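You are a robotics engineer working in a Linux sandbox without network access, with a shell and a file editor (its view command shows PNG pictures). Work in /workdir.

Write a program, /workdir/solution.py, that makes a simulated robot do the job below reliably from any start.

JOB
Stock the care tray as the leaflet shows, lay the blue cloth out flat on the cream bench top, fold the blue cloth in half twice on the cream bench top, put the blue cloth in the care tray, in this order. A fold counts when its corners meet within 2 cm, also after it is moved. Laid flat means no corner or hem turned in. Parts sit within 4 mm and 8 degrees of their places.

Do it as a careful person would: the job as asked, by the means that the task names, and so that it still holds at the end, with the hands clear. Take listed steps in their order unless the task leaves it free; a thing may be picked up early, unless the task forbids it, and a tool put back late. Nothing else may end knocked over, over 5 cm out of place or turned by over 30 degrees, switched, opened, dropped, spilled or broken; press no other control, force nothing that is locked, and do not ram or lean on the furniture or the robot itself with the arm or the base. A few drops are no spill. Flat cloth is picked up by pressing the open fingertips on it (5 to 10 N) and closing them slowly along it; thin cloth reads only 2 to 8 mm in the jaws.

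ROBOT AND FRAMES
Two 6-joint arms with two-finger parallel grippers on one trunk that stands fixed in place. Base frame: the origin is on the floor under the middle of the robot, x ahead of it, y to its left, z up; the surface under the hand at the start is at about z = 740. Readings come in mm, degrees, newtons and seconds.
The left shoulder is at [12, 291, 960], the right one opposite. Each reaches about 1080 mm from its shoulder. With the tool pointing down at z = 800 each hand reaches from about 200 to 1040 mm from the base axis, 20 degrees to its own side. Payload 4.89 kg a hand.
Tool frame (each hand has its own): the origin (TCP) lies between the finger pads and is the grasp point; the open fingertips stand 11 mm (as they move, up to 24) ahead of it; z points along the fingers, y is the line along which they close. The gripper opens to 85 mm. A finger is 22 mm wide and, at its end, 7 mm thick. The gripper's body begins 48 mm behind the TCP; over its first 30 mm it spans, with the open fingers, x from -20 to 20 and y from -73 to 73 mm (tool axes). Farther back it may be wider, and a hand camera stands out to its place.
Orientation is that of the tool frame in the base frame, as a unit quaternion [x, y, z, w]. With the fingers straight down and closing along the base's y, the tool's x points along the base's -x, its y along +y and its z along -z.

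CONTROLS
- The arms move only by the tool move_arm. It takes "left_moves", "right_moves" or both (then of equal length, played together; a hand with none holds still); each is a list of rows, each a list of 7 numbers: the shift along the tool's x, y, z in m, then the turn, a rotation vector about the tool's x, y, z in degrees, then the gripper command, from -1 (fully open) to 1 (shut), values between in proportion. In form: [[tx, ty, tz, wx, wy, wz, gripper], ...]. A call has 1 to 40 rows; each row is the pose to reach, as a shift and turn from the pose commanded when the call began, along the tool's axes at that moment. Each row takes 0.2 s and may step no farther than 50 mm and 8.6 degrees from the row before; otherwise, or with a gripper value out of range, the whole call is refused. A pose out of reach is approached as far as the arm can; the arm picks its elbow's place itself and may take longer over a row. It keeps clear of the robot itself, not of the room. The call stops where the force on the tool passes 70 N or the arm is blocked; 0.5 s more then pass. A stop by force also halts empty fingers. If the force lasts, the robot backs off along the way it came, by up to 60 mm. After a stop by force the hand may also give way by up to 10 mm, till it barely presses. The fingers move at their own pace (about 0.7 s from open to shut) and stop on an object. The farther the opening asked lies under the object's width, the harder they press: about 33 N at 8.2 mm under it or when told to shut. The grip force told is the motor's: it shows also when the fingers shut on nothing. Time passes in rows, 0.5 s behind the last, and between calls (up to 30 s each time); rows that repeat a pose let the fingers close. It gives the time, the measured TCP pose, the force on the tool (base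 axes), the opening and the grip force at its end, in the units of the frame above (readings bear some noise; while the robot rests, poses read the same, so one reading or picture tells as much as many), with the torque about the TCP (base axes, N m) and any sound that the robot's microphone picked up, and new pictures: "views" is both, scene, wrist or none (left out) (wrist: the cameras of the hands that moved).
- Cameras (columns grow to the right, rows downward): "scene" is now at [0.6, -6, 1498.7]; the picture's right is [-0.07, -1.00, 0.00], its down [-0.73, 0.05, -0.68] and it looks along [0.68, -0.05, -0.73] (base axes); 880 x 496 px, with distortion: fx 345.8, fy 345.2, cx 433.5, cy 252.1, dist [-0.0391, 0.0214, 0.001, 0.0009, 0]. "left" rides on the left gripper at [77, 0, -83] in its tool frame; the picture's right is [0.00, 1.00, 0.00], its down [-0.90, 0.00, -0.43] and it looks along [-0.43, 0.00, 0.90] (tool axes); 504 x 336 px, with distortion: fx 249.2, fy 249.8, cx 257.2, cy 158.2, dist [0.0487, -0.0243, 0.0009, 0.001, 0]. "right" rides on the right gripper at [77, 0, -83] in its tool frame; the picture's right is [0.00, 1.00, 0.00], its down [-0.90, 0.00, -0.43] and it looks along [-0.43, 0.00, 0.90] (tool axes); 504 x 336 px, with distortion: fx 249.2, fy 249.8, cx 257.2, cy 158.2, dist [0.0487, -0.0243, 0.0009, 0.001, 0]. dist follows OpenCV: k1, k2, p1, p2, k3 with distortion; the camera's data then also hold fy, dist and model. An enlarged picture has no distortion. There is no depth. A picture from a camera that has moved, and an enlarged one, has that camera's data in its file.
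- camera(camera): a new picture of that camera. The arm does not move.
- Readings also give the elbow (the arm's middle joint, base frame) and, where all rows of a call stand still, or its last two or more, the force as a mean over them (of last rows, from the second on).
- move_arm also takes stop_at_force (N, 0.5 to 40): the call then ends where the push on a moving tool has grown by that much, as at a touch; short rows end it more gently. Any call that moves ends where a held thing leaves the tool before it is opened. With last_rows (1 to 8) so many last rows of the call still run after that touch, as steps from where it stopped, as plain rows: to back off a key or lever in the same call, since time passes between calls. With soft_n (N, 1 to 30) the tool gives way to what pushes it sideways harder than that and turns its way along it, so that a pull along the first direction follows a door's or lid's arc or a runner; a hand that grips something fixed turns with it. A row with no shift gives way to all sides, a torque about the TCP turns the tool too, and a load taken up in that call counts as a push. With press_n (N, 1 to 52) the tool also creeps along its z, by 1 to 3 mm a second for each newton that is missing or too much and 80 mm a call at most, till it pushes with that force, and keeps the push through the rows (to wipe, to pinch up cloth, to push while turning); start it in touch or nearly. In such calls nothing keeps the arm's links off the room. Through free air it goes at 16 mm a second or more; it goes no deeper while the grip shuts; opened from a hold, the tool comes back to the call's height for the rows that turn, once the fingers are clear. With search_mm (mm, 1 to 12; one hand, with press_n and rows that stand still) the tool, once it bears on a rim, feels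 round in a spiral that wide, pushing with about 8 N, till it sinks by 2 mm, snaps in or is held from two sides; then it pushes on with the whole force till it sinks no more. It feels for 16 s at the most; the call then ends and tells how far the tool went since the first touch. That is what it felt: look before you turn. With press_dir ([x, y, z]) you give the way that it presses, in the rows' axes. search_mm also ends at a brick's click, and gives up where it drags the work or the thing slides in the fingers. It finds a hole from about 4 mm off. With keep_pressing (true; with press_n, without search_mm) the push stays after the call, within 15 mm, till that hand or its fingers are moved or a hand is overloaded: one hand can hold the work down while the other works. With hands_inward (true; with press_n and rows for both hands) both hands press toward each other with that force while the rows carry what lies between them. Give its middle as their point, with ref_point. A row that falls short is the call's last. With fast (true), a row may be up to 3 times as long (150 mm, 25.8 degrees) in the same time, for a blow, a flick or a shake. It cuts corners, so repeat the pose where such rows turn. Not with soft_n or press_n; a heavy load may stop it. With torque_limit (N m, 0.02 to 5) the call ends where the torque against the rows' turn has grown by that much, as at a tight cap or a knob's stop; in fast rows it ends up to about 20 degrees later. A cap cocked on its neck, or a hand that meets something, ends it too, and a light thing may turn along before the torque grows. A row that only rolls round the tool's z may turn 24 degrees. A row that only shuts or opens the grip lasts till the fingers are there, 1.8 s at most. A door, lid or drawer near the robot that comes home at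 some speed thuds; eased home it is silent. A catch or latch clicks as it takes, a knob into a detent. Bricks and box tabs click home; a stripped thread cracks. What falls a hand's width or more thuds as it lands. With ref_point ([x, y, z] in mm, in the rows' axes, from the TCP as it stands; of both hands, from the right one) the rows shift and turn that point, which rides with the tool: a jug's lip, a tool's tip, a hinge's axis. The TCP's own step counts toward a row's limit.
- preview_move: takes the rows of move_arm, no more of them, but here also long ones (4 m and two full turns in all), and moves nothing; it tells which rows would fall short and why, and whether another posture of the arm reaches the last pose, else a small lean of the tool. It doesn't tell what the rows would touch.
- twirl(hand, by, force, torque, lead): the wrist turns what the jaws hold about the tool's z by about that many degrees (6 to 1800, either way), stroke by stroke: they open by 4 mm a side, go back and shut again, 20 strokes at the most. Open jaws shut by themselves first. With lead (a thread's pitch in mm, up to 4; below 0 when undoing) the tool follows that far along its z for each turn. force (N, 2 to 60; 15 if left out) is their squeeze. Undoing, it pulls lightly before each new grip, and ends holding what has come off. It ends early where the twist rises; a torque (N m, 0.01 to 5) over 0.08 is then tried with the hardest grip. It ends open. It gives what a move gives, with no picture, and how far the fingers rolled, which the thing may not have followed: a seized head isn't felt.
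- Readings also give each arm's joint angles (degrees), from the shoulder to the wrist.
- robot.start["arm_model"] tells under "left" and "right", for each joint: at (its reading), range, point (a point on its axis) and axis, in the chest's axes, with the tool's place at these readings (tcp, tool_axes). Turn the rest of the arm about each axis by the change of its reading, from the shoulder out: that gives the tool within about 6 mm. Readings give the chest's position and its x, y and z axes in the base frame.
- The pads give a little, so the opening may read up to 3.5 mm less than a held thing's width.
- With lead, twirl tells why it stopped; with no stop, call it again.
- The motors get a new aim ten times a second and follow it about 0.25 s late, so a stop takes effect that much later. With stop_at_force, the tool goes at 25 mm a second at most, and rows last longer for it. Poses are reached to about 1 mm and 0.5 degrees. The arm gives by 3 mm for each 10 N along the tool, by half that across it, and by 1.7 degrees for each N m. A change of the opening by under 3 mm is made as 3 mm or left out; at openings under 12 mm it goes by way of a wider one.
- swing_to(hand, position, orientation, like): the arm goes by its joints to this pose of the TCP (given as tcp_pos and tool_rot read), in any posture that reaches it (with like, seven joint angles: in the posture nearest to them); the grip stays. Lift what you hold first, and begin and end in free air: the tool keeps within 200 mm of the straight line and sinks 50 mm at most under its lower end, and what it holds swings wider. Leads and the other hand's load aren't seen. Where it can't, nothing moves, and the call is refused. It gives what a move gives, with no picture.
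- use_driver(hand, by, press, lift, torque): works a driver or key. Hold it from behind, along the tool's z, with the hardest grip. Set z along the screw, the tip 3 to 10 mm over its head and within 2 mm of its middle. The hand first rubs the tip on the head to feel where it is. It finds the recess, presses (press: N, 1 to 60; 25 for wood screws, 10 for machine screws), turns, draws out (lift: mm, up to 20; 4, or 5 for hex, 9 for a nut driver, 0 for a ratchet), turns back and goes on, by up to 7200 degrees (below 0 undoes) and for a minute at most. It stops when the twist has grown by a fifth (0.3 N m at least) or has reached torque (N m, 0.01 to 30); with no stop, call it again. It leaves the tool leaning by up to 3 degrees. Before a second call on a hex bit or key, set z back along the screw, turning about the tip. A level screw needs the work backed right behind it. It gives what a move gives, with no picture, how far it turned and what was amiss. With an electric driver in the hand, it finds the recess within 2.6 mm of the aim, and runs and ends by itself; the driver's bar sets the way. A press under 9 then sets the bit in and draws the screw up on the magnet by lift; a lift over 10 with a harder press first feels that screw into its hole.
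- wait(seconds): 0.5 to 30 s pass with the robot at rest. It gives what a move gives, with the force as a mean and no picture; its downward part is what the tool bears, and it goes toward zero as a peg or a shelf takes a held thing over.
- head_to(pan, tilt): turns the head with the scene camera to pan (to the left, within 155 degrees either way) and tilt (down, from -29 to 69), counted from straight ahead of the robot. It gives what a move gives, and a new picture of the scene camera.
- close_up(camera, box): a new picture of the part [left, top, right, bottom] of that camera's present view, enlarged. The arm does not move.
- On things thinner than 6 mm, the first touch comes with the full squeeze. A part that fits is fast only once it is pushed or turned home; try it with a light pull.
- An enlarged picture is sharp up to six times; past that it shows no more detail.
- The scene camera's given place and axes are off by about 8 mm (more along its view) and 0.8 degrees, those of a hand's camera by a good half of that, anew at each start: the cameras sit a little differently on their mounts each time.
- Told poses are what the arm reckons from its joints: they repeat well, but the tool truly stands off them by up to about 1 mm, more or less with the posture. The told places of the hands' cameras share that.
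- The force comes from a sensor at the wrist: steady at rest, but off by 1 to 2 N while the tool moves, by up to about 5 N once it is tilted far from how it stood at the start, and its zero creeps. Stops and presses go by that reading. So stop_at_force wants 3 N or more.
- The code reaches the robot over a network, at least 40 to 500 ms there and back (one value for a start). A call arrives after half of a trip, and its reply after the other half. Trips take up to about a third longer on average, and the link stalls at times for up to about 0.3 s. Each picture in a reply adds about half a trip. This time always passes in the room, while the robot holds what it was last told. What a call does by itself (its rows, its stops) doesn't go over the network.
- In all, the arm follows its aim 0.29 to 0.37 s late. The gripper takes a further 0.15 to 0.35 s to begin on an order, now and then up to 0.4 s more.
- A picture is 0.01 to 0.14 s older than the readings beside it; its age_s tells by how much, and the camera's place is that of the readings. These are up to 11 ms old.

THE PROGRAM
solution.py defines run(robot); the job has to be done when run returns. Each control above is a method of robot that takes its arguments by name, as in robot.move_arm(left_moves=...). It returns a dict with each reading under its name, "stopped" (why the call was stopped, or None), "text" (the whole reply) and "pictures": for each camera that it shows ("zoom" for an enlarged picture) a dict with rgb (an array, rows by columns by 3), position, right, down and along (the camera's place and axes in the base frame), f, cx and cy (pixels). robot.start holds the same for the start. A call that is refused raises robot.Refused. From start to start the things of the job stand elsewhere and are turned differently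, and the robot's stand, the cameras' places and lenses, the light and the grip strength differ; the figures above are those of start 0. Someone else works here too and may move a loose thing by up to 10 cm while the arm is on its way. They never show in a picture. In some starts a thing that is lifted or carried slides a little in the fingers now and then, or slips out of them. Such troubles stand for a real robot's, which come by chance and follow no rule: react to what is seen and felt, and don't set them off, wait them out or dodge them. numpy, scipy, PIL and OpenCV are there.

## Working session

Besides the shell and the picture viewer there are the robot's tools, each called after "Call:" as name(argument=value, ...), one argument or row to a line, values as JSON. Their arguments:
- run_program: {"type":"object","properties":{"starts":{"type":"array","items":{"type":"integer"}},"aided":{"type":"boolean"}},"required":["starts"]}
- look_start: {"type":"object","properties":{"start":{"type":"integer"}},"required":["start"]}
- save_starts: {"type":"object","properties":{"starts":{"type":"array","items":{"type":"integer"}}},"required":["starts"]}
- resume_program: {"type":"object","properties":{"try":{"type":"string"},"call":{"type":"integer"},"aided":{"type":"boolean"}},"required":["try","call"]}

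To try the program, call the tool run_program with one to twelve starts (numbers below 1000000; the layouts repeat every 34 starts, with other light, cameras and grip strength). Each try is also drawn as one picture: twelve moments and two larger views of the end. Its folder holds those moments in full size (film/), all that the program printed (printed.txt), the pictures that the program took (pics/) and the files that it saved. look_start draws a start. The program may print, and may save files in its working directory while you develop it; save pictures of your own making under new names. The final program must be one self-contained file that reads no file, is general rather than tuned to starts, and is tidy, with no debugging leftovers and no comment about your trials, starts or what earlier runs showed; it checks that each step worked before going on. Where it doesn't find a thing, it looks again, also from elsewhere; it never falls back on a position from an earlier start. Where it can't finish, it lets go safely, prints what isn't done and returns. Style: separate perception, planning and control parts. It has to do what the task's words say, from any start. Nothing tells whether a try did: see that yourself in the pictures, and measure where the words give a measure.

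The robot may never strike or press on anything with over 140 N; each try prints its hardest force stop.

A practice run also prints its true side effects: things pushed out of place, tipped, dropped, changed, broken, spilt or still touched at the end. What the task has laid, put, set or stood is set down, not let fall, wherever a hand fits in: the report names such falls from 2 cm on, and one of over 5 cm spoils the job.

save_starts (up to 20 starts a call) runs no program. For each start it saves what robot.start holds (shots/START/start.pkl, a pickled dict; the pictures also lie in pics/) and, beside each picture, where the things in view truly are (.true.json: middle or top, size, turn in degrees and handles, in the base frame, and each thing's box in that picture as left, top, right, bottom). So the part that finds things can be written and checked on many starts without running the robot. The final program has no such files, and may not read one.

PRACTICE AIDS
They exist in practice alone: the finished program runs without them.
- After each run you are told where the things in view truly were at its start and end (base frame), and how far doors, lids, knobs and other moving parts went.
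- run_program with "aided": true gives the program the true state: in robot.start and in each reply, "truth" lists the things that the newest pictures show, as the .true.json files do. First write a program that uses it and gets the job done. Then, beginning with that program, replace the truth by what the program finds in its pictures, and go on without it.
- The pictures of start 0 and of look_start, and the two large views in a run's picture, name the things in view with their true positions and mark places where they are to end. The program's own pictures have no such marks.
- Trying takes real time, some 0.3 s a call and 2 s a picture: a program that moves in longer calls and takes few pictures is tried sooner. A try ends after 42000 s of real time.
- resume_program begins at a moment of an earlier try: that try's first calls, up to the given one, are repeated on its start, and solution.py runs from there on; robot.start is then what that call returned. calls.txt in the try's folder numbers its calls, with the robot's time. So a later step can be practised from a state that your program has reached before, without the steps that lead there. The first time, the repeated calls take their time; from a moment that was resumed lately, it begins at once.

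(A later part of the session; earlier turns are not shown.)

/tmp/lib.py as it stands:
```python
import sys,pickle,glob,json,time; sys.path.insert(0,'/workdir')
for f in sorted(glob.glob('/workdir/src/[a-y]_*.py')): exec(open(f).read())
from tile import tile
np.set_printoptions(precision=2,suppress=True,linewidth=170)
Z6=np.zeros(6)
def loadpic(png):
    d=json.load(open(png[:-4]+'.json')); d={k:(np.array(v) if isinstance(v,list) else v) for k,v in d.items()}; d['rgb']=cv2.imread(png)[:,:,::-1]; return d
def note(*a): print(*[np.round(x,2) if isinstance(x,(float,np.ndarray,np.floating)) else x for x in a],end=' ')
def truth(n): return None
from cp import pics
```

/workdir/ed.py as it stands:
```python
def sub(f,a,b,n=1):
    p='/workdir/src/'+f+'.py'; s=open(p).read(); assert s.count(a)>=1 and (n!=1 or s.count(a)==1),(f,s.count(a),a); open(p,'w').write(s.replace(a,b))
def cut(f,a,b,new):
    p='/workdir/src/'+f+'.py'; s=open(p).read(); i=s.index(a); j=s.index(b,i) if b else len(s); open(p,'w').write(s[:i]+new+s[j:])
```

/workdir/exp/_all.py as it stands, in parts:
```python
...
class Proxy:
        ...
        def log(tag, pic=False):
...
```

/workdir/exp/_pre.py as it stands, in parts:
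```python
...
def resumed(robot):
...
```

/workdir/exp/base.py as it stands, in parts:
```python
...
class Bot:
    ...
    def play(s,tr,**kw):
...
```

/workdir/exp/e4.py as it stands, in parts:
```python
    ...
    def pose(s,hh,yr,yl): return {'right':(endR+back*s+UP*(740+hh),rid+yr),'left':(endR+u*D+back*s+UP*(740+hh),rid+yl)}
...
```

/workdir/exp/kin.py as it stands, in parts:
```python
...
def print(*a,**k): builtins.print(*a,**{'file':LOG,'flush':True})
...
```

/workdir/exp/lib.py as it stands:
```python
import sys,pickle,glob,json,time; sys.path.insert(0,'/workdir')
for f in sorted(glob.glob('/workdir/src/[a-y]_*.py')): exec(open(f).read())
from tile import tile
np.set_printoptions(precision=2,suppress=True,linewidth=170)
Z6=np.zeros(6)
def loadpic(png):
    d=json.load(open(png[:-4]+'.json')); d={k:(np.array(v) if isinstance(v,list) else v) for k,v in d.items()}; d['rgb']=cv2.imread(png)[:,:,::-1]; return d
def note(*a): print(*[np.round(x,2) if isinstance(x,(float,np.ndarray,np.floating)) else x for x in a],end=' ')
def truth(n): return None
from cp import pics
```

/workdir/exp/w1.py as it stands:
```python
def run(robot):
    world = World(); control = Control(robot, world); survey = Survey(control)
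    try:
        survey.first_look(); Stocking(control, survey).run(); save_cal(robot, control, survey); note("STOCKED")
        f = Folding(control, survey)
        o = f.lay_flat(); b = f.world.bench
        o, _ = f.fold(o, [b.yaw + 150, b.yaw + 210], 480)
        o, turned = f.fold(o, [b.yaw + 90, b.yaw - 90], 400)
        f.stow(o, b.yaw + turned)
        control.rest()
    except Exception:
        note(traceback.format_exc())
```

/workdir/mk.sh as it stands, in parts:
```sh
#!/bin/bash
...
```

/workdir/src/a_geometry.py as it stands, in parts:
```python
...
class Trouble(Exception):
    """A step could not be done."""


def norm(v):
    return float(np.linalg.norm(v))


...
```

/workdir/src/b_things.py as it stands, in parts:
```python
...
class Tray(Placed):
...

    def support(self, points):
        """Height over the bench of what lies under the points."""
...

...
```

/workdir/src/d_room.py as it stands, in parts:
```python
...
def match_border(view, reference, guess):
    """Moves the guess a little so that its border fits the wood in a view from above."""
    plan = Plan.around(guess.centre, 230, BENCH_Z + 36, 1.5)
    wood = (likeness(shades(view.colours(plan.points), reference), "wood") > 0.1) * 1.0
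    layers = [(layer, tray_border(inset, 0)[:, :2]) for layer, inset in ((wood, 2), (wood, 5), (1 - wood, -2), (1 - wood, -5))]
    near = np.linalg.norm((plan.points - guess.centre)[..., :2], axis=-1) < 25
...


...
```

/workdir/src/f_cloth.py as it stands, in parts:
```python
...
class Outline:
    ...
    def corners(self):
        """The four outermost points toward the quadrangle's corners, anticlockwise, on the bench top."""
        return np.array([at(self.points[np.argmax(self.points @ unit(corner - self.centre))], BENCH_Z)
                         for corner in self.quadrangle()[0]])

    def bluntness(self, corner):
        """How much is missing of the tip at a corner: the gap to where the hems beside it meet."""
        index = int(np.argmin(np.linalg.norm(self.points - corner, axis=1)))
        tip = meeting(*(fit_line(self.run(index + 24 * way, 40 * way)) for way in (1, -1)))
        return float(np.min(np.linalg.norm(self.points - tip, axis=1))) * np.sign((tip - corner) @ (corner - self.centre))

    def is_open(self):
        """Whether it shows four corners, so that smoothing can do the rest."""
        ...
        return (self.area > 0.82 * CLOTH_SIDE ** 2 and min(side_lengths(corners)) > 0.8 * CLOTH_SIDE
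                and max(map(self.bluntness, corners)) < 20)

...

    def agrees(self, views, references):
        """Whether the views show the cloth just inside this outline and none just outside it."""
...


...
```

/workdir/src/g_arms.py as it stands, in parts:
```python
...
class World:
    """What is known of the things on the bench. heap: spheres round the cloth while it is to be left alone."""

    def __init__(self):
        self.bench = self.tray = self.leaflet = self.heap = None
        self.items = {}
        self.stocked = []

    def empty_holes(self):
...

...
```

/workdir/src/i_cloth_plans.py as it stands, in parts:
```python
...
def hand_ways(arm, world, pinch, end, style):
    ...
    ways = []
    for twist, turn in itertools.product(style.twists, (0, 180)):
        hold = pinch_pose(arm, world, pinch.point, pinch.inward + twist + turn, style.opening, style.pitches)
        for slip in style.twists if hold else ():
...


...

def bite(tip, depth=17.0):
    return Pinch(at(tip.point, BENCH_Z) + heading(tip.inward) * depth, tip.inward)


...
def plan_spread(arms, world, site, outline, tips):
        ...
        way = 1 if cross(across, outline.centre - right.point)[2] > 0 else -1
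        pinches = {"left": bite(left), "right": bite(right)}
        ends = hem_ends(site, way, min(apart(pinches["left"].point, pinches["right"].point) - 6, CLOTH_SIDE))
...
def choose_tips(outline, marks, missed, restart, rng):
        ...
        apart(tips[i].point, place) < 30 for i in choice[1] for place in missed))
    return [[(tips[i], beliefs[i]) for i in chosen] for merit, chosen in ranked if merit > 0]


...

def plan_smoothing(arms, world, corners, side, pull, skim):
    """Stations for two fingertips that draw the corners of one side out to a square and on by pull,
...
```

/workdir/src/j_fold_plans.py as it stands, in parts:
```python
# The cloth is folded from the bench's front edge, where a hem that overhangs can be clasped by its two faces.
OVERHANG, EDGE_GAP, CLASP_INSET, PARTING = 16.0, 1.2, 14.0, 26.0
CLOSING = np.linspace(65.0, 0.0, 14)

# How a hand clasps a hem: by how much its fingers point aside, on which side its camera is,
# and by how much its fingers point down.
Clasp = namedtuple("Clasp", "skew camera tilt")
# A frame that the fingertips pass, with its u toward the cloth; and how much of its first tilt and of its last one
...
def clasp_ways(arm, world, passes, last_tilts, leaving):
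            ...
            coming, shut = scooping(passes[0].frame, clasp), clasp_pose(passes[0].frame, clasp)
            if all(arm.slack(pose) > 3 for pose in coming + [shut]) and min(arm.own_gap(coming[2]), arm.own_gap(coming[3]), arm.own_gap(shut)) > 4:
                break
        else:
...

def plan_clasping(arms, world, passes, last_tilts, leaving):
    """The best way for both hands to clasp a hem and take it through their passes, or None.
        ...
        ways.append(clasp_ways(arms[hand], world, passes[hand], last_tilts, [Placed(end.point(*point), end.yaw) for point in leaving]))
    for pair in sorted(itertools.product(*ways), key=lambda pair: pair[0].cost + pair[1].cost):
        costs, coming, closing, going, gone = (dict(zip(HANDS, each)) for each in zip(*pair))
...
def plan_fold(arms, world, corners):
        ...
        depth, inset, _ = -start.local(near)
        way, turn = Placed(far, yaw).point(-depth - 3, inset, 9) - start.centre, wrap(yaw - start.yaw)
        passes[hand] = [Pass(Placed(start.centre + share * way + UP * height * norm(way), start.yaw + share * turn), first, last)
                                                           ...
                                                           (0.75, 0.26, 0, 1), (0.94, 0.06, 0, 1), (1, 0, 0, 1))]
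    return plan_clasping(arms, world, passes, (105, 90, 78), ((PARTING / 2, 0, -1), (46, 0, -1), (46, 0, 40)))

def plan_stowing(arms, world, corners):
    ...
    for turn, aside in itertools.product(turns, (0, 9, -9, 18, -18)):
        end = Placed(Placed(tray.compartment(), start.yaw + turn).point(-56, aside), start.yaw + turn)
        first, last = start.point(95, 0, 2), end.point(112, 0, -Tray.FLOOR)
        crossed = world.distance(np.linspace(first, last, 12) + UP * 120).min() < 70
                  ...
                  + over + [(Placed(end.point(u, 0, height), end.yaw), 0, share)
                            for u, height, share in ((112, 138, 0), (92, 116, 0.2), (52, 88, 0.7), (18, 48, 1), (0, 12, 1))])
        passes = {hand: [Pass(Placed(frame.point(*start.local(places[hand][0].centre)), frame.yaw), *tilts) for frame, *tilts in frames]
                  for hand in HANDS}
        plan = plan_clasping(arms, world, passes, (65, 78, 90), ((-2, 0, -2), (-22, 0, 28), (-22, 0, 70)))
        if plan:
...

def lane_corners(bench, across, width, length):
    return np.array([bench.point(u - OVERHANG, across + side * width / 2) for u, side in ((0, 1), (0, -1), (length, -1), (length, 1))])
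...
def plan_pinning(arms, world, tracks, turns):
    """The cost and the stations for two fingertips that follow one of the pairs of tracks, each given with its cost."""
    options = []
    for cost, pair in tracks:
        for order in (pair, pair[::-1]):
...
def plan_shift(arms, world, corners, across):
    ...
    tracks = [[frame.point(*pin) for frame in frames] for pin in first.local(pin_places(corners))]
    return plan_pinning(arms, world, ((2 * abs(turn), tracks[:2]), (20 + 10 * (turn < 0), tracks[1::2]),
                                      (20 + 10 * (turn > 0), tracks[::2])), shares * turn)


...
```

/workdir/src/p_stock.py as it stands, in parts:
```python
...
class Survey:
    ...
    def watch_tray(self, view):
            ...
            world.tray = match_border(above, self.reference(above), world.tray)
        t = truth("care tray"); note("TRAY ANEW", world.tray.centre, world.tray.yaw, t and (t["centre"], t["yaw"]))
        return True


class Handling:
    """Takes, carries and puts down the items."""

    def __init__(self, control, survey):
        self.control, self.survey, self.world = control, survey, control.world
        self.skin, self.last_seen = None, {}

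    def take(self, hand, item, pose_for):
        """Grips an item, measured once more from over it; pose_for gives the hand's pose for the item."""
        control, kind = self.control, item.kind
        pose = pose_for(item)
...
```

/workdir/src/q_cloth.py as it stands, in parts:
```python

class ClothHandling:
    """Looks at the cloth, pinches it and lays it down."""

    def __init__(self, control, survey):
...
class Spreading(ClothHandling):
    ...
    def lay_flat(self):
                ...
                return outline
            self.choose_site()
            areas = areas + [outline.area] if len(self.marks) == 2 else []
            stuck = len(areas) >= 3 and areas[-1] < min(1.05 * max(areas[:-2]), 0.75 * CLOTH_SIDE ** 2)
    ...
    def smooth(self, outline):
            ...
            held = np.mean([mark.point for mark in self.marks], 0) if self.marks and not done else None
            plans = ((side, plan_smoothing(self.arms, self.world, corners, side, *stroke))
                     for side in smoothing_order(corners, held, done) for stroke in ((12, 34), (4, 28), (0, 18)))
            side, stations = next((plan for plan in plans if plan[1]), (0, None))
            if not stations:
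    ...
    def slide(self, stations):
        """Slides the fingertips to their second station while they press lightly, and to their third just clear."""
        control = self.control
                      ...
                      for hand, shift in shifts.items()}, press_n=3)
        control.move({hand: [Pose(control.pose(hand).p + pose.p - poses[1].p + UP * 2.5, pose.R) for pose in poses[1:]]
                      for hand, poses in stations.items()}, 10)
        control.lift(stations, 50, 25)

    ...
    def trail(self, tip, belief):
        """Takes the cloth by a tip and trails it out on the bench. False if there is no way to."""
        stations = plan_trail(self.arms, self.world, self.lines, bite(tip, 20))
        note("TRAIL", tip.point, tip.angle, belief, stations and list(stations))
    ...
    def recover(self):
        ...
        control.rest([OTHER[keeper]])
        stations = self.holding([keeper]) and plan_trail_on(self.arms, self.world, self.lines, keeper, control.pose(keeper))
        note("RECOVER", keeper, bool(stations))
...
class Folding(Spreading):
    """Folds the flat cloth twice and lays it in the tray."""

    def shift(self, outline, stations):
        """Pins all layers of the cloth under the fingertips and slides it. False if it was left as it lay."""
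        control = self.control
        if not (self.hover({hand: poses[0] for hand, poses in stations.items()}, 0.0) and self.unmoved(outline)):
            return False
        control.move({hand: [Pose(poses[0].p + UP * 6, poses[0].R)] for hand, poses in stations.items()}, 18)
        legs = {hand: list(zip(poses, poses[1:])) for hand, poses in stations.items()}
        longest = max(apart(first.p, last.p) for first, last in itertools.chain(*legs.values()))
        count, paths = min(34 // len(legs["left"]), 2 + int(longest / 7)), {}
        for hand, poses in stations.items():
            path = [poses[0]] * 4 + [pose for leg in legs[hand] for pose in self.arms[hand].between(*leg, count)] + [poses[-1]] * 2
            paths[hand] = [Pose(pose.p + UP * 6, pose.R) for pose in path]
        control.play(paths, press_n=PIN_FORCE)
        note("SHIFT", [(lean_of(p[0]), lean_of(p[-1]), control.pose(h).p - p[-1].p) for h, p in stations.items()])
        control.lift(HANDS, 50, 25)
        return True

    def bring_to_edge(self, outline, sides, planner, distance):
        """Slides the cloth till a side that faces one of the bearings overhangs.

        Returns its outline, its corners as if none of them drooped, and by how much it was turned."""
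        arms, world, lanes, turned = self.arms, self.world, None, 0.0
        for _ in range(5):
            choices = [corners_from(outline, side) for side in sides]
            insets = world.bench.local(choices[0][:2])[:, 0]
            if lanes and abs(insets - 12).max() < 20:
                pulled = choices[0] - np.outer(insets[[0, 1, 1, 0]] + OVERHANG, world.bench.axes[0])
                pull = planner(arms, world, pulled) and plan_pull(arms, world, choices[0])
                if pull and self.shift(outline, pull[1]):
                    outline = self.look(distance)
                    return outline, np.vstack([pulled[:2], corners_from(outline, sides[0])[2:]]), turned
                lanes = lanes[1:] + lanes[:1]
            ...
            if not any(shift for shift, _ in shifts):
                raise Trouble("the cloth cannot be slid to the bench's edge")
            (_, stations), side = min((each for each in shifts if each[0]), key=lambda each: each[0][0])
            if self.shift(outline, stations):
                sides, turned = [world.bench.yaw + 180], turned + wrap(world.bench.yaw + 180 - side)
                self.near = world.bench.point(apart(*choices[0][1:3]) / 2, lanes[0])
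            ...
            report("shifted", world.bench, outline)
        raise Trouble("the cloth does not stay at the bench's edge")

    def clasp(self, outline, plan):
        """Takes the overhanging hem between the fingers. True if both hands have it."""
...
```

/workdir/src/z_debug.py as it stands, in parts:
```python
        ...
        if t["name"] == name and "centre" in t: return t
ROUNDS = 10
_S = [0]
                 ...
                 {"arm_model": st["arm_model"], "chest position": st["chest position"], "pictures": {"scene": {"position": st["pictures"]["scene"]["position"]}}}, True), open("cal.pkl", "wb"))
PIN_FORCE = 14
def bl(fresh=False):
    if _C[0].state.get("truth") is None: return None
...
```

```bash
cd /workdir && python3 - <<'E'
from ed import *
# ---- perception
sub('a_geometry','''    """A step could not be done."""
''','''    """A step could not be done."""


class Botched(Trouble):
    """The cloth has to be spread out anew."""
''')
sub('d_room','''    """Moves the guess a little so that its border fits the wood in a view from above."""
    plan = Plan.around(guess.centre, 230, BENCH_Z + 36, 1.5)
    wood = (likeness(shades(view.colours(plan.points), reference), "wood") > 0.1) * 1.0
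''','''    """Moves the guess a little so that its border fits the wood in the view."""
    plan = Plan.around(guess.centre, 230, BENCH_Z, 1.5)
    wood = np.prod([likeness(shades(view.colours(plan.points + UP * height), reference), "wood") > 0.1
                    for height in (2, 36)], 0) * 1.0
''')
cut('f_cloth','    def bluntness(self','    def is_open','''    def whole_corner(self, corner):
        """Where the hems beside a corner meet."""
        index = int(np.argmin(np.linalg.norm(self.points - corner, axis=1)))
        return at(meeting(*(fit_line(self.run(index + 30 * way, 40 * way)) for way in (1, -1))), BENCH_Z)

    def bluntness(self, corner):
        """How much is missing of the tip at a corner."""
        tip = self.whole_corner(corner)
        return apart(self.nearest(tip), tip) * np.sign((tip - corner) @ at(corner - self.centre))

''')
sub('f_cloth','''    def agrees(self''','''    def is_oblong(self, width, length):
        """Whether it has the shape of the cloth folded to this size with its corners together."""
        sides = np.array(side_lengths(self.quadrangle()[0]))
        excess = min((np.roll(sides, first) - (width, length) * 2 for first in (0, 1)), key=norm)
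        return -16 < excess.min() and excess.max() < 17 and 0.93 < self.area / (width * length) < 1.14

    def agrees(self''')
sub('f_cloth','''        return np.array([at(self.points[np.argmax(self.points @ unit(corner - self.centre))], BENCH_Z)
                         for corner in self.quadrangle()[0]])
''','''        corners = []
        for corner in self.quadrangle()[0]:
            outermost, nearest = self.points[np.argmax(self.points @ unit(corner - self.centre))], self.nearest(corner)
            corners.append(at(nearest if apart(nearest, corner) > 7 and (corner - outermost) @ (corner - self.centre) > 0
                              else outermost, BENCH_Z))
        return np.array(corners)
''')
sub('f_cloth','"""The four outermost points toward the quadrangle\'s corners, anticlockwise, on the bench top."""','"""Its four corners, anticlockwise, on the bench top; of a corner that is turned in, the middle of the crease."""')
# ---- planning
sub('g_arms','''        self.stocked = []
''','''        self.stocked, self.shunned = [], []
''')
sub('g_arms','''    """What is known of the things on the bench. heap: spheres round the cloth while it is to be left alone."""
''','''    """What is known of the things on the bench.

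    heap: points of the cloth while it is to be left alone; shunned: poses in which a hand failed to clasp it."""
''')
cut('i_cloth_plans','def plan_smoothing','    options = []\n    for order in (lines','''def plan_smoothing(arms, world, outline, side, pull):
    """Stations for two fingertips that draw the corners of one side out to a square and on by pull,
    and then skim out to their tips. Or None."""
    ears = [max(outline.bluntness(corner) - 2, 0) for corner in outline.corners()]
    corners = [corner + ear * unit(outline.whole_corner(corner) - corner) for corner, ear in zip(outline.corners(), ears)]
    goals = square_on(corners[(side + 2) % 4], corners[(side + 3) % 4])
    outward = bearing(goals[1] - goals[0]) - 90
    lines = []
    for i, goal, way in zip((side, (side + 1) % 4), goals, (-1, 1)):
        tip = goal + heading(outward) * pull + heading(outward + 90 * way)
        if free_margin(world, tip) < 6:
            return None
        inward, depth = -heading(outward + 45 * way), max(25, 2 * ears[i] + 22)
        lines.append((corners[i] + inward * depth, tip + inward * depth, tip + inward * 6))
''')
sub('i_cloth_plans','''def bite(tip, depth=17.0):
    return Pinch(at(tip.point, BENCH_Z) + heading(tip.inward) * depth, tip.inward)
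''','''def bite(world, tip, depth=17.0):
    point = at(tip.point, BENCH_Z) + heading(tip.inward) * depth
    return Pinch(point + UP * world.tray.support(point), tip.inward)
''')
sub('i_cloth_plans','bite(left), "right": bite(right)','bite(world, left), "right": bite(world, right)')
sub('i_cloth_plans','''    for twist, turn in itertools.product(style.twists, (0, 180)):
''','''    for twist, turn in itertools.product(style.twists, (0, 180)) if world.bench.inset(pinch.point) > 10 else ():
''')
sub('i_cloth_plans','''    return [[(tips[i], beliefs[i]) for i in chosen] for merit, chosen in ranked if merit > 0]
''','''    others = [outline.edge(index) for index in rng.permutation(len(outline.points))[:12]]
    others += [others[0]._replace(point=outline.centre)]
    return [[(tips[i], beliefs[i]) for i in chosen] for merit, chosen in ranked if merit > 0] + [[(tip, 0.02)] for tip in others]
''')
sub('j_fold_plans','16.0, 1.2, 14.0, 26.0','16.0, 1.2, 14.0, 16.0')
sub('j_fold_plans','''            if all(arm.slack(pose) > 3 for pose in coming + [shut]) and min(arm.own_gap(coming[2]), arm.own_gap(coming[3]), arm.own_gap(shut)) > 4:
''','''            if (all(arm.slack(pose) > 3 for pose in coming + [shut]) and min(map(arm.own_gap, coming[2:4] + [shut])) > 4
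                    and not any(norm(shut.p - pose.p) < 60 and norm(shut.R - pose.R) < 0.1 for pose in world.shunned)):
''')
cut('j_fold_plans','def plan_clasping','    for pair in sorted','''def plan_clasping(arms, world, passes, last_tilts, way):
    """The best way for both hands to clasp a hem and take it through their passes, or None.

    way: 1 if the opened fingers are to brush the hem down along the last pass's u, -1 if against it."""
    ways = []
    for hand in HANDS:
        end = passes[hand][-1].frame
        leaving = [Placed(end.point(way * u, 0, height), end.yaw) for u, height in ((PARTING / 2, 0), (14, 6), (27, 9), (27, 60))]
        ways.append(clasp_ways(arms[hand], world, passes[hand], last_tilts, leaving))
''')
sub('j_fold_plans','point(-depth - 3, inset, 9)','point(-depth - 6, inset, 9)')
sub('j_fold_plans','(105, 90, 78), ((PARTING / 2, 0, -1), (46, 0, -1), (46, 0, 40)))','(105, 90, 78), 1)')
sub('j_fold_plans','point(-56, aside)','point(-46, aside)')
sub('j_fold_plans','end.point(112, 0, -Tray.FLOOR)','end.point(136, 0, -Tray.FLOOR)')
sub('j_fold_plans','((112, 138, 0), (92, 116, 0.2), (52, 88, 0.7), (18, 48, 1), (0, 12, 1))])','DESCENT])')
sub('j_fold_plans','(65, 78, 90), ((-2, 0, -2), (-22, 0, 28), (-22, 0, 70)))','(78, 90, 100), -1)')
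sub('j_fold_plans','''CLOSING = np.linspace(65.0, 0.0, 14)
''','''CLOSING = np.linspace(65.0, 0.0, 14)
# The way down into the tray: how far before the end and how high the fingertips are, and the share of their last tilt.
# It is longer than the folded cloth, so that all layers are drawn taut.
DESCENT = ((136, 134, 0), (114, 112, 0.2), (76, 84, 0.7), (41, 50, 1), (16, 12, 1), (0, 9, 1))
''')
sub('j_fold_plans','''def lane_corners(''','''def moved_with(poses, before, after):
    """The poses, as they lie to a thing that has been moved."""
    turn = after.axes.T @ before.axes
    return [Pose(after.point(*before.local(pose.p)), turn @ pose.R) for pose in poses]


def lane_corners(''')
sub('j_fold_plans','''    return plan_pinning(arms, world, ((2 * abs(turn), tracks[:2]), (20 + 10 * (turn < 0), tracks[1::2]),
                                      (20 + 10 * (turn > 0), tracks[::2])), shares * turn)
''','''    pushed = max(way @ first.axes[0], 0)
    return plan_pinning(arms, world, ((2 * abs(turn) + 2 * pushed, tracks[:2]), (20 + 10 * (turn < 0), tracks[1::2]),
                                      (20 + 10 * (turn > 0), tracks[::2])), shares * turn)
''')
# ---- steps
sub('p_stock','''        t = truth("care tray"); note("TRAY ANEW", world.tray.centre, world.tray.yaw, t and (t["centre"], t["yaw"]))
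        return True
''','''        t = truth("care tray"); note("TRAY ANEW", world.tray.centre, world.tray.yaw, t and (t["centre"], t["yaw"]))
        return True

    def glance_at_tray(self):
        """Follows the stocked tray from the head alone, while the hands are busy."""
        control, world = self.control, self.world
        known, view = world.tray, control.turn_head(world.tray.centre)
        if not tray_unmoved(view, self.reference(view), known):
            self.find_tray()
            view = control.look_closely("scene", world.tray.centre, 220)
            found = match_border(view, self.reference(view), world.tray)
            world.tray = found if apart(found.centre, known.centre) + 2 * abs(wrap(found.yaw - known.yaw)) > 18 else known
            t = truth("care tray"); note("TRAY GLANCE", found.centre, found.yaw, known.centre, known.yaw, t and (t["centre"], t["yaw"]))
''')
sub('q_cloth','''            plans = ((side, plan_smoothing(self.arms, self.world, corners, side, *stroke))
                     for side in smoothing_order(corners, held, done) for stroke in ((12, 34), (4, 28), (0, 18)))
''','''            plans = ((side, plan_smoothing(self.arms, self.world, outline, side, pull))
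                     for side in smoothing_order(corners, held, done) for pull in (12, 4, 0))
''')
sub('q_cloth','''        """Slides the fingertips to their second station while they press lightly, and to their third just clear."""''','''        """Slides the fingertips to their second station under a light push, skims on to their third, and pats there."""''')
sub('q_cloth','''+ UP * 2.5, pose.R) for pose in poses[1:]]
                      for hand, poses in stations.items()}, 10)
''','''+ UP * 4.5, pose.R) for pose in poses[1:]]
                      for hand, poses in stations.items()}, 8)
        control.play({hand: [control.pose(hand)] * 3 for hand in stations}, press_n=6)
''')
sub('q_cloth','bite(tip, 20)','bite(self.world, tip, 20)')
sub('q_cloth','''        stations = self.holding([keeper]) and plan_trail_on''','''        self.choose_site()
        stations = self.holding([keeper]) and plan_trail_on''')
sub('q_cloth','press_n=PIN_FORCE','press_n=14')
sub('q_cloth','raise Trouble("the cloth cannot be slid','raise Botched("the cloth cannot be slid')
sub('q_cloth','raise Trouble("the cloth does not stay at','raise Botched("the cloth does not stay at')
sub('q_cloth','''    """Folds the flat cloth twice and lays it in the tray."""
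''','''    """Folds the flat cloth twice and lays it in the tray."""
    STEPS = ("lay the cloth out flat", "fold it in half", "fold it in half again", "put it in the tray")

    def __init__(self, control, survey):
        super().__init__(control, survey)
        self.steps_done, self.turned = 0, 0.0

    def run(self, attempts=5):
        for attempt in range(attempts):
            try:
                return self.go_through()
            except Botched as botch:
                if attempt == attempts - 1:
                    raise
                note("BOTCHED", botch)
                print(f"Beginning again with the cloth: {botch}.")

    def go_through(self):
        self.steps_done, self.marks = 0, []
        outline, ahead = self.lay_flat(), self.world.bench.yaw
        self.steps_done = 1
        outline = self.fold(outline, [ahead + 150, ahead + 210], 480)
        self.check(outline.is_oblong(HALF, CLOTH_SIDE), "the corners of the first fold do not meet")
        outline = self.fold(outline, [ahead + 90, ahead - 90], 400)
        self.check(outline.is_oblong(HALF, HALF), "the corners of the second fold do not meet")
        outline = self.stow(outline, ahead + self.turned)
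        self.check(outline.is_oblong(HALF, HALF) and self.world.tray.holds(outline.points), "it does not lie folded in the tray")

    def check(self, good, fault):
        if not good:
            raise Botched(fault)
        self.steps_done += 1
''')
sub('q_cloth','''        Returns its outline, its corners as if none of them drooped, and by how much it was turned."""
        arms, world, lanes, turned = self.arms, self.world, None, 0.0
''','''        Returns its outline, and its corners as if none of them drooped."""
        arms, world, lanes = self.arms, self.world, None
''')
sub('q_cloth','corners_from(outline, sides[0])[2:]]), turned','corners_from(outline, sides[0])[2:]])')
sub('q_cloth','sides, turned = [world.bench.yaw + 180], turned + wrap(world.bench.yaw + 180 - side)','sides, self.turned = [world.bench.yaw + 180], self.turned + wrap(world.bench.yaw + 180 - side)')
cut('q_cloth','    def clasp(self',None,'''    def take_hem(self, outline, sides, planner, distance):
        """Brings a side of the cloth to the edge and clasps it. Returns the planner's plan and the cloth's corners."""
        self.turned, self.world.shunned = 0.0, []
        for _ in range(4):
            outline, corners = self.bring_to_edge(outline, sides, planner, distance)
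            plan = planner(self.arms, self.world, corners)
            if plan and self.clasp(outline, plan):
                return plan, corners
            outline, sides = self.look(distance), [self.world.bench.yaw + 180]
        raise Botched("the hands do not get hold of the hem")

    def clasp(self, outline, plan):
        """Takes the overhanging hem between the fingers. Unless both hands have it, they back out again."""
        control = self.control
        note("CLASP", plan.cost, self.world.bench.local(corners_from(outline, self.world.bench.yaw + 180))[:, :2].round(), "true", bl())
        if not (self.hover({hand: poses[0] for hand, poses in plan.coming.items()}, CLOSING[0], 0) and self.unmoved(outline)):
            return False
        stopped = control.move(part(plan.coming, 1, 2), 30) or control.move(part(plan.coming, 2, None), 9)
        if not stopped:
            note("scooped", ["%.0f/%.0f" % (math.degrees(math.asin(q[0].R[:, 2] @ self.world.bench.axes[1])), math.degrees(math.acos(abs(q[0].R[2, 1])))) for q in plan.going.values()])
            control.play({hand: poses + poses[-1:] for hand, poses in plan.closing.items()},
                         dict.fromkeys(HANDS, np.r_[CLOSING[1:], 0, 0]))
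            note("clasped", [(control.opening(h), norm(control.force(h))) for h in HANDS], bl(True))
            if self.holding(HANDS):
                return True
        self.world.shunned += [plan.going[hand][0] for hand in HANDS if not self.holding([hand])]
        if not stopped:
            control.play({hand: poses[::-1] for hand, poses in plan.closing.items()}, dict.fromkeys(HANDS, CLOSING[::-1]))
        control.move({hand: poses[1::-1] for hand, poses in plan.coming.items()}, 12)
        return False

    def carry(self, stations, pace):
        if not self.follow(stations, pace):
            self.recover()
            raise Botched("it has slipped from the fingers")

    def let_go(self, plan):
        self.control.move(part(plan.leaving, 0, 1), 2.1, dict.fromkeys(HANDS, PARTING))
        self.control.move(part(plan.leaving, 1, None), 8)

    def fold(self, outline, sides, distance):
        """Folds the cloth in half, from a side that faces one of the bearings. Returns its outline."""
        control = self.control
        plan, corners = self.take_hem(outline, sides, plan_fold, distance)
        self.carry(part(plan.going, 1, -2), 22)
        for hand, corner, side in (("left", corners[3], 1), ("right", corners[2], -1)):
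            view = control.look(hand)
            drift = corner_drift(view, self.survey.reference(view), corner, self.world.bench.yaw + 45 * side)
            note("PIC", _N[0], "drift", drift, bl())
            for poses in (plan.going, plan.leaving):
                poses[hand] = [Pose(pose.p + drift, pose.R) for pose in poses[hand]]
        self.follow(part(plan.going, -2, None), 14)
        note("down", bl(True))
        self.let_go(plan)
        self.near = np.average(corners, 0, (1, 1, 3, 3))
        outline = self.look(0.8 * distance)
        report("fold", self.world.bench, outline); note("at", bl())
        return outline

    def stow(self, outline, side):
        """Lays the folded cloth in the compartment, held by the side that faces a bearing. Returns its outline."""
        world = self.world
        plan, _ = self.take_hem(outline, [side], plan_stowing, 300)
        self.carry(part(plan.going, 1, -len(DESCENT)), 22)
        planned_for = world.tray
        self.survey.glance_at_tray()
        if world.tray is not planned_for:
            for hand, poses in itertools.product(HANDS, (plan.going, plan.leaving)):
                poses[hand] = moved_with(poses[hand][-1 - len(DESCENT):], planned_for, world.tray)
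            if not clear_way(self.arms, world, {hand: plan.going[hand] + plan.leaving[hand] for hand in HANDS}):
                self.recover()
                raise Botched("the tray has been moved")
        self.carry(part(plan.going, -1 - len(DESCENT), -2), 14)
        self.follow(part(plan.going, -2, None), 10)
        hung()
        self.let_go(plan)
        self.near = at(world.tray.compartment(), BENCH_Z)
        outline = self.look(330, 10)
        report("stow", self.world.bench, outline)
        return outline
''')
sub('q_cloth','''

class ClothHandling:''','''

def part(stations, first, last):
    return {hand: poses[first:last] for hand, poses in stations.items()}


class ClothHandling:''')
sub('b_things','''    def support(self''','''    def holds(self, points):
        """Whether all the points lie over the compartment."""
        return bool((self.footprint_distance(points) < 2 - self.WALL).all() and (self.local(points)[:, 0] < self.BLOCK_FROM + 2).all())

    def support(self''')
sub('z_debug','ROUNDS = 10','ROUNDS = 14'); sub('z_debug','PIN_FORCE = 14\n','')
E
cat > src/r_run.py <<'E'


def let_go_of_all(stocking, folding):
    """Sets down whatever the hands hold and takes them out of the way."""
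    control = stocking.control
    for hand in HANDS:
        if control.loads[hand]:
            stocking.put_down(hand)
        elif folding.holding([hand]):
            folding.lower(hand)
            folding.release([hand])
    control.rest()


def run(robot):
    world = World()
    control = Control(robot, world)
    survey = Survey(control)
    stocking, folding = Stocking(control, survey), Folding(control, survey)
    try:
        survey.first_look()
        stocking.run()
        save_cal(robot, control, survey); note("STOCKED")
        folding.run()
        note("DONE")
        print("Done: the tray is stocked, and the cloth lies folded in it.")
    except Exception as trouble:
        note(traceback.format_exc())
        undone = [f"put the {kind.name} in its hole" for kind in world.empty_holes()] + list(Folding.STEPS[folding.steps_done:])
        print(f"Stopped: {trouble}. Not done: {'; '.join(undone)}.")
    try:
        let_go_of_all(stocking, folding)
    except robot.Refused as refusal:
        print(f"The hands could not be taken clear: {refusal}")
E
echo "" > exp/w1.py
cat > exp/g1.py <<'E'
def run(robot):
    try:
        control, survey = resumed(robot); Folding(control, survey).run(); note("DONE"); control.rest()
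    except Exception:
        note(traceback.format_exc())
E
./mk.sh w1
cat > exp/t_ear.py <<'E'
exec(open('/workdir/exp/lib.py').read())
import re
def mk(P):
    o=Outline.__new__(Outline); o.points=P; o.centre=P.mean(0); o.area=cv2.contourArea(P[:,:2].astype('f'))+len(P)/2; return o
for d in sorted(glob.glob('runs/056*')+glob.glob('runs/046*')):
    T=[np.array(eval(l.split()[-1])) for l in open(d+'/log.txt') if ' TRUE ' in l]; out=[]
    for f,C in zip(sorted(glob.glob(d+'/cl_*.npy')),T):
        o=mk(np.load(f))
        if o.area<0.88*290**2 or C[:,2].min()<738: continue
        for c in o.corners():
            k=np.argmin(np.linalg.norm(C-c,axis=1)); b=o.bluntness(c); F=Placed(c,bearing(c-o.centre)); L=F.local(C[k])
            if b>6 or abs(L[:2]).max()>7: out.append('%s:b%.0f(%.0f,%.0f,%.0f)'%(f[-6:-4],b,*L))
    print(d[5:],' '.join(out)[:260])
E
python3 exp/t_ear.py
```

```text
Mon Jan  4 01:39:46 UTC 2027
046_start0 05:b0(-11,4,1) 05:b10(3,-0,1) 06:b0(-11,4,1) 06:b11(3,-1,1) 07:b3(-9,5,1) 07:b12(4,-1,1) 08:b2(-9,7,1) 08:b11(3,0,1) 09:b9(4,-0,1) 10:b9(7,1,7)
046_start1 
046_start10 05:b14(-11,4,1) 06:b10(3,2,1)
046_start11 04:b7(-5,-3,16) 04:b7(3,-1,2) 05:b-1(-1,-10,1) 05:b8(-5,-3,16) 06:b-1(-0,-11,2)
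046_start2 06:b-1(-17,20,1) 07:b-2(-17,21,1) 08:b-1(-17,19,1) 09:b-0(-17,19,1) 10:b-4(-17,15,1) 11:b-4(-17,16,1) 12:b-4(-17,16,1) 13:b-2(-17,18,1) 14:b-0(-17,17,1) 15:b9(1,-3,1)
046_start3 
046_start4 04:b7(5,-6,3) 09:b6(3,2,8)
046_start5 05:b8(-3,-0,19) 05:b8(2,-1,1) 06:b7(2,-1,1) 07:b7(3,-1,1) 08:b7(2,-1,1) 09:b8(2,-0,1)
046_start6 
046_start7 04:b8(4,1,1) 04:b17(-3,3,19) 05:b-1(2,-11,5) 05:b13(-10,1,18) 06:b13(-10,-4,19) 06:b13(2,-4,1)
046_start8 04:b7(4,-1,1)
046_start9 05:b7(-12,-10,1) 05:b-1(-10,1,20) 06:b7(-12,-8,1) 06:b-2(-10,1,20) 07:b13(-12,-6,1) 07:b-1(-10,2,20) 08:b13(-12,-4,1) 09:b16(-18,9,1) 09:b6(-11,4,22) 10:b17(-16,3,1) 10:b-1(-10,3,19) 11:b19(-13,4,1) 11:b-2(-9,2,20) 12:b8(1,0,5) 12:b14(3,2,1) 12:b-0(-8,1,18) 13
056_start12 05:b12(-5,-2,12)
056_start13 06:b9(6,-7,2) 06:b7(-5,-1,15) 07:b7(-3,-2,14)
056_start14 05:b6(1,-0,7) 06:b5(4,-10,7)
056_start15 09:b8(-2,-8,22) 09:b8(-8,1,13) 09:b4(8,2,2) 10:b7(-5,-0,13) 11:b7(-5,-1,13) 12:b6(-5,-2,13)
056_start16 08:b2(-11,-6,1) 08:b16(-23,12,1) 09:b3(-11,-5,1) 09:b19(-18,5,1) 10:b22(-18,6,1) 11:b21(-18,2,1) 12:b23(-17,4,1) 12:b10(-9,-21,1) 14:b22(-12,-1,1) 14:b9(4,-1,1) 15:b21(-14,-0,1) 15:b8(3,-1,1) 16:b23(-13,6,1) 16:b7(-4,-0,1) 18:b24(-15,1,1) 18:b9(2,2,6) 19:b22(-
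056_start17 04:b10(-0,-1,8) 04:b-0(-9,-4,1) 05:b8(0,-1,8) 06:b7(1,-1,7) 06:b6(1,-0,1) 07:b7(0,-1,7) 08:b8(1,-2,7) 09:b7(0,-1,7)
056_start18 06:b-4(-1,-9,1) 07:b-0(1,-10,2)
056_start19 05:b9(-2,-12,1) 05:b28(-29,5,1) 07:b9(2,-1,1) 07:b8(3,-1,1) 08:b8(1,-0,1) 08:b8(4,-3,1) 10:b6(1,-1,1) 12:b7(2,0,1)
056_start20 
056_start21 
056_start22 04:b20(-33,2,1) 05:b14(-33,2,1) 06:b16(-32,2,1) 07:b25(-35,7,1) 08:b22(-34,4,1) 09:b2(-18,3,1) 10:b9(1,-3,1)
056_start23 05:b7(2,0,1) 05:b3(-8,-1,19) 10:b6(3,-0,1)
```

```bash
cd /workdir && python3 - <<'E'
from ed import *
sub('f_cloth','index + 30 * way','index + 24 * way')
E
python3 exp/t_ear.py | grep -E "t(0|7|9|12|16|17|19|22) "
```

```text
046_start0 05:b1(-11,4,1) 05:b10(3,-0,1) 06:b1(-11,4,1) 06:b10(3,-1,1) 07:b2(-9,5,1) 07:b11(4,-1,1) 08:b2(-9,7,1) 08:b10(3,0,1) 09:b8(4,-0,1) 10:b10(7,1,7)
046_start7 04:b18(-3,3,19) 05:b-1(2,-11,5) 05:b14(-10,1,18) 06:b14(-10,-4,19)
046_start9 05:b8(-12,-10,1) 05:b2(-10,1,20) 06:b8(-12,-8,1) 06:b-2(-10,1,20) 07:b14(-12,-6,1) 07:b2(-10,2,20) 08:b14(-12,-4,1) 09:b11(-18,9,1) 09:b5(-11,4,22) 10:b15(-16,3,1) 10:b-1(-10,3,19) 11:b17(-13,4,1) 11:b-1(-9,2,20) 12:b6(1,0,5) 12:b15(3,2,1) 12:b-1(-8,1,18) 13:b
056_start12 05:b10(-5,-2,12)
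056_start16 08:b3(-11,-6,1) 08:b12(-23,12,1) 09:b5(-11,-5,1) 09:b20(-18,5,1) 10:b22(-18,6,1) 11:b23(-18,2,1) 12:b25(-17,4,1) 12:b9(-9,-21,1) 14:b25(-12,-1,1) 14:b8(4,-1,1) 15:b6(3,1,1) 15:b24(-14,-0,1) 15:b7(3,-1,1) 16:b24(-13,6,1) 18:b27(-15,1,1) 18:b8(2,2,6) 19:b25(-18,
056_start17 04:b9(-0,-1,8) 04:b1(-9,-4,1) 05:b7(0,-1,8) 06:b6(1,-1,7) 07:b7(0,-1,7) 08:b7(1,-2,7) 09:b7(0,-1,7)
056_start19 05:b10(-2,-12,1) 05:b23(-29,5,1) 07:b9(2,-1,1) 07:b8(3,-1,1) 08:b8(1,-0,1) 08:b8(4,-3,1)
056_start22 04:b8(-33,2,1) 05:b5(-33,2,1) 06:b4(-32,2,1) 07:b14(-35,7,1) 08:b11(-34,4,1) 09:b-0(-18,3,1) 10:b6(1,-3,1)
```

```bash
cd /workdir && python3 - <<'E'
from ed import *
sub('f_cloth','''        return at(meeting(*(fit_line(self.run(index + 24 * way, 40 * way)) for way in (1, -1))), BENCH_Z)
''','''        for skipped in (24, 45):
            hems = [fit_line(self.run(index + skipped * way, 40 * way)) for way in (1, -1)]
            if abs(hems[0][1] @ hems[1][1]) < 0.45:
                break
        return at(meeting(*hems), BENCH_Z)
''')
sub('f_cloth','max(map(self.bluntness, corners)) < 20','max(map(self.bluntness, corners)) < 30')
E
python3 exp/t_ear.py | grep -E "t(16|22) "; ./mk.sh w1
```

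```text
056_start16 08:b3(-11,-6,1) 08:b12(-23,12,1) 09:b5(-11,-5,1) 09:b20(-18,5,1) 10:b22(-18,6,1) 11:b23(-18,2,1) 12:b25(-17,4,1) 12:b9(-9,-21,1) 14:b25(-12,-1,1) 14:b8(4,-1,1) 15:b6(3,1,1) 15:b24(-14,-0,1) 15:b7(3,-1,1) 16:b24(-13,6,1) 18:b27(-15,1,1) 18:b8(2,2,6) 19:b25(-18,
056_start22 04:b43(-33,2,1) 05:b39(-33,2,1) 06:b42(-32,2,1) 07:b48(-35,7,1) 08:b45(-34,4,1) 09:b29(-18,3,1) 10:b6(1,-3,1)
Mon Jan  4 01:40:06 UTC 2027
```

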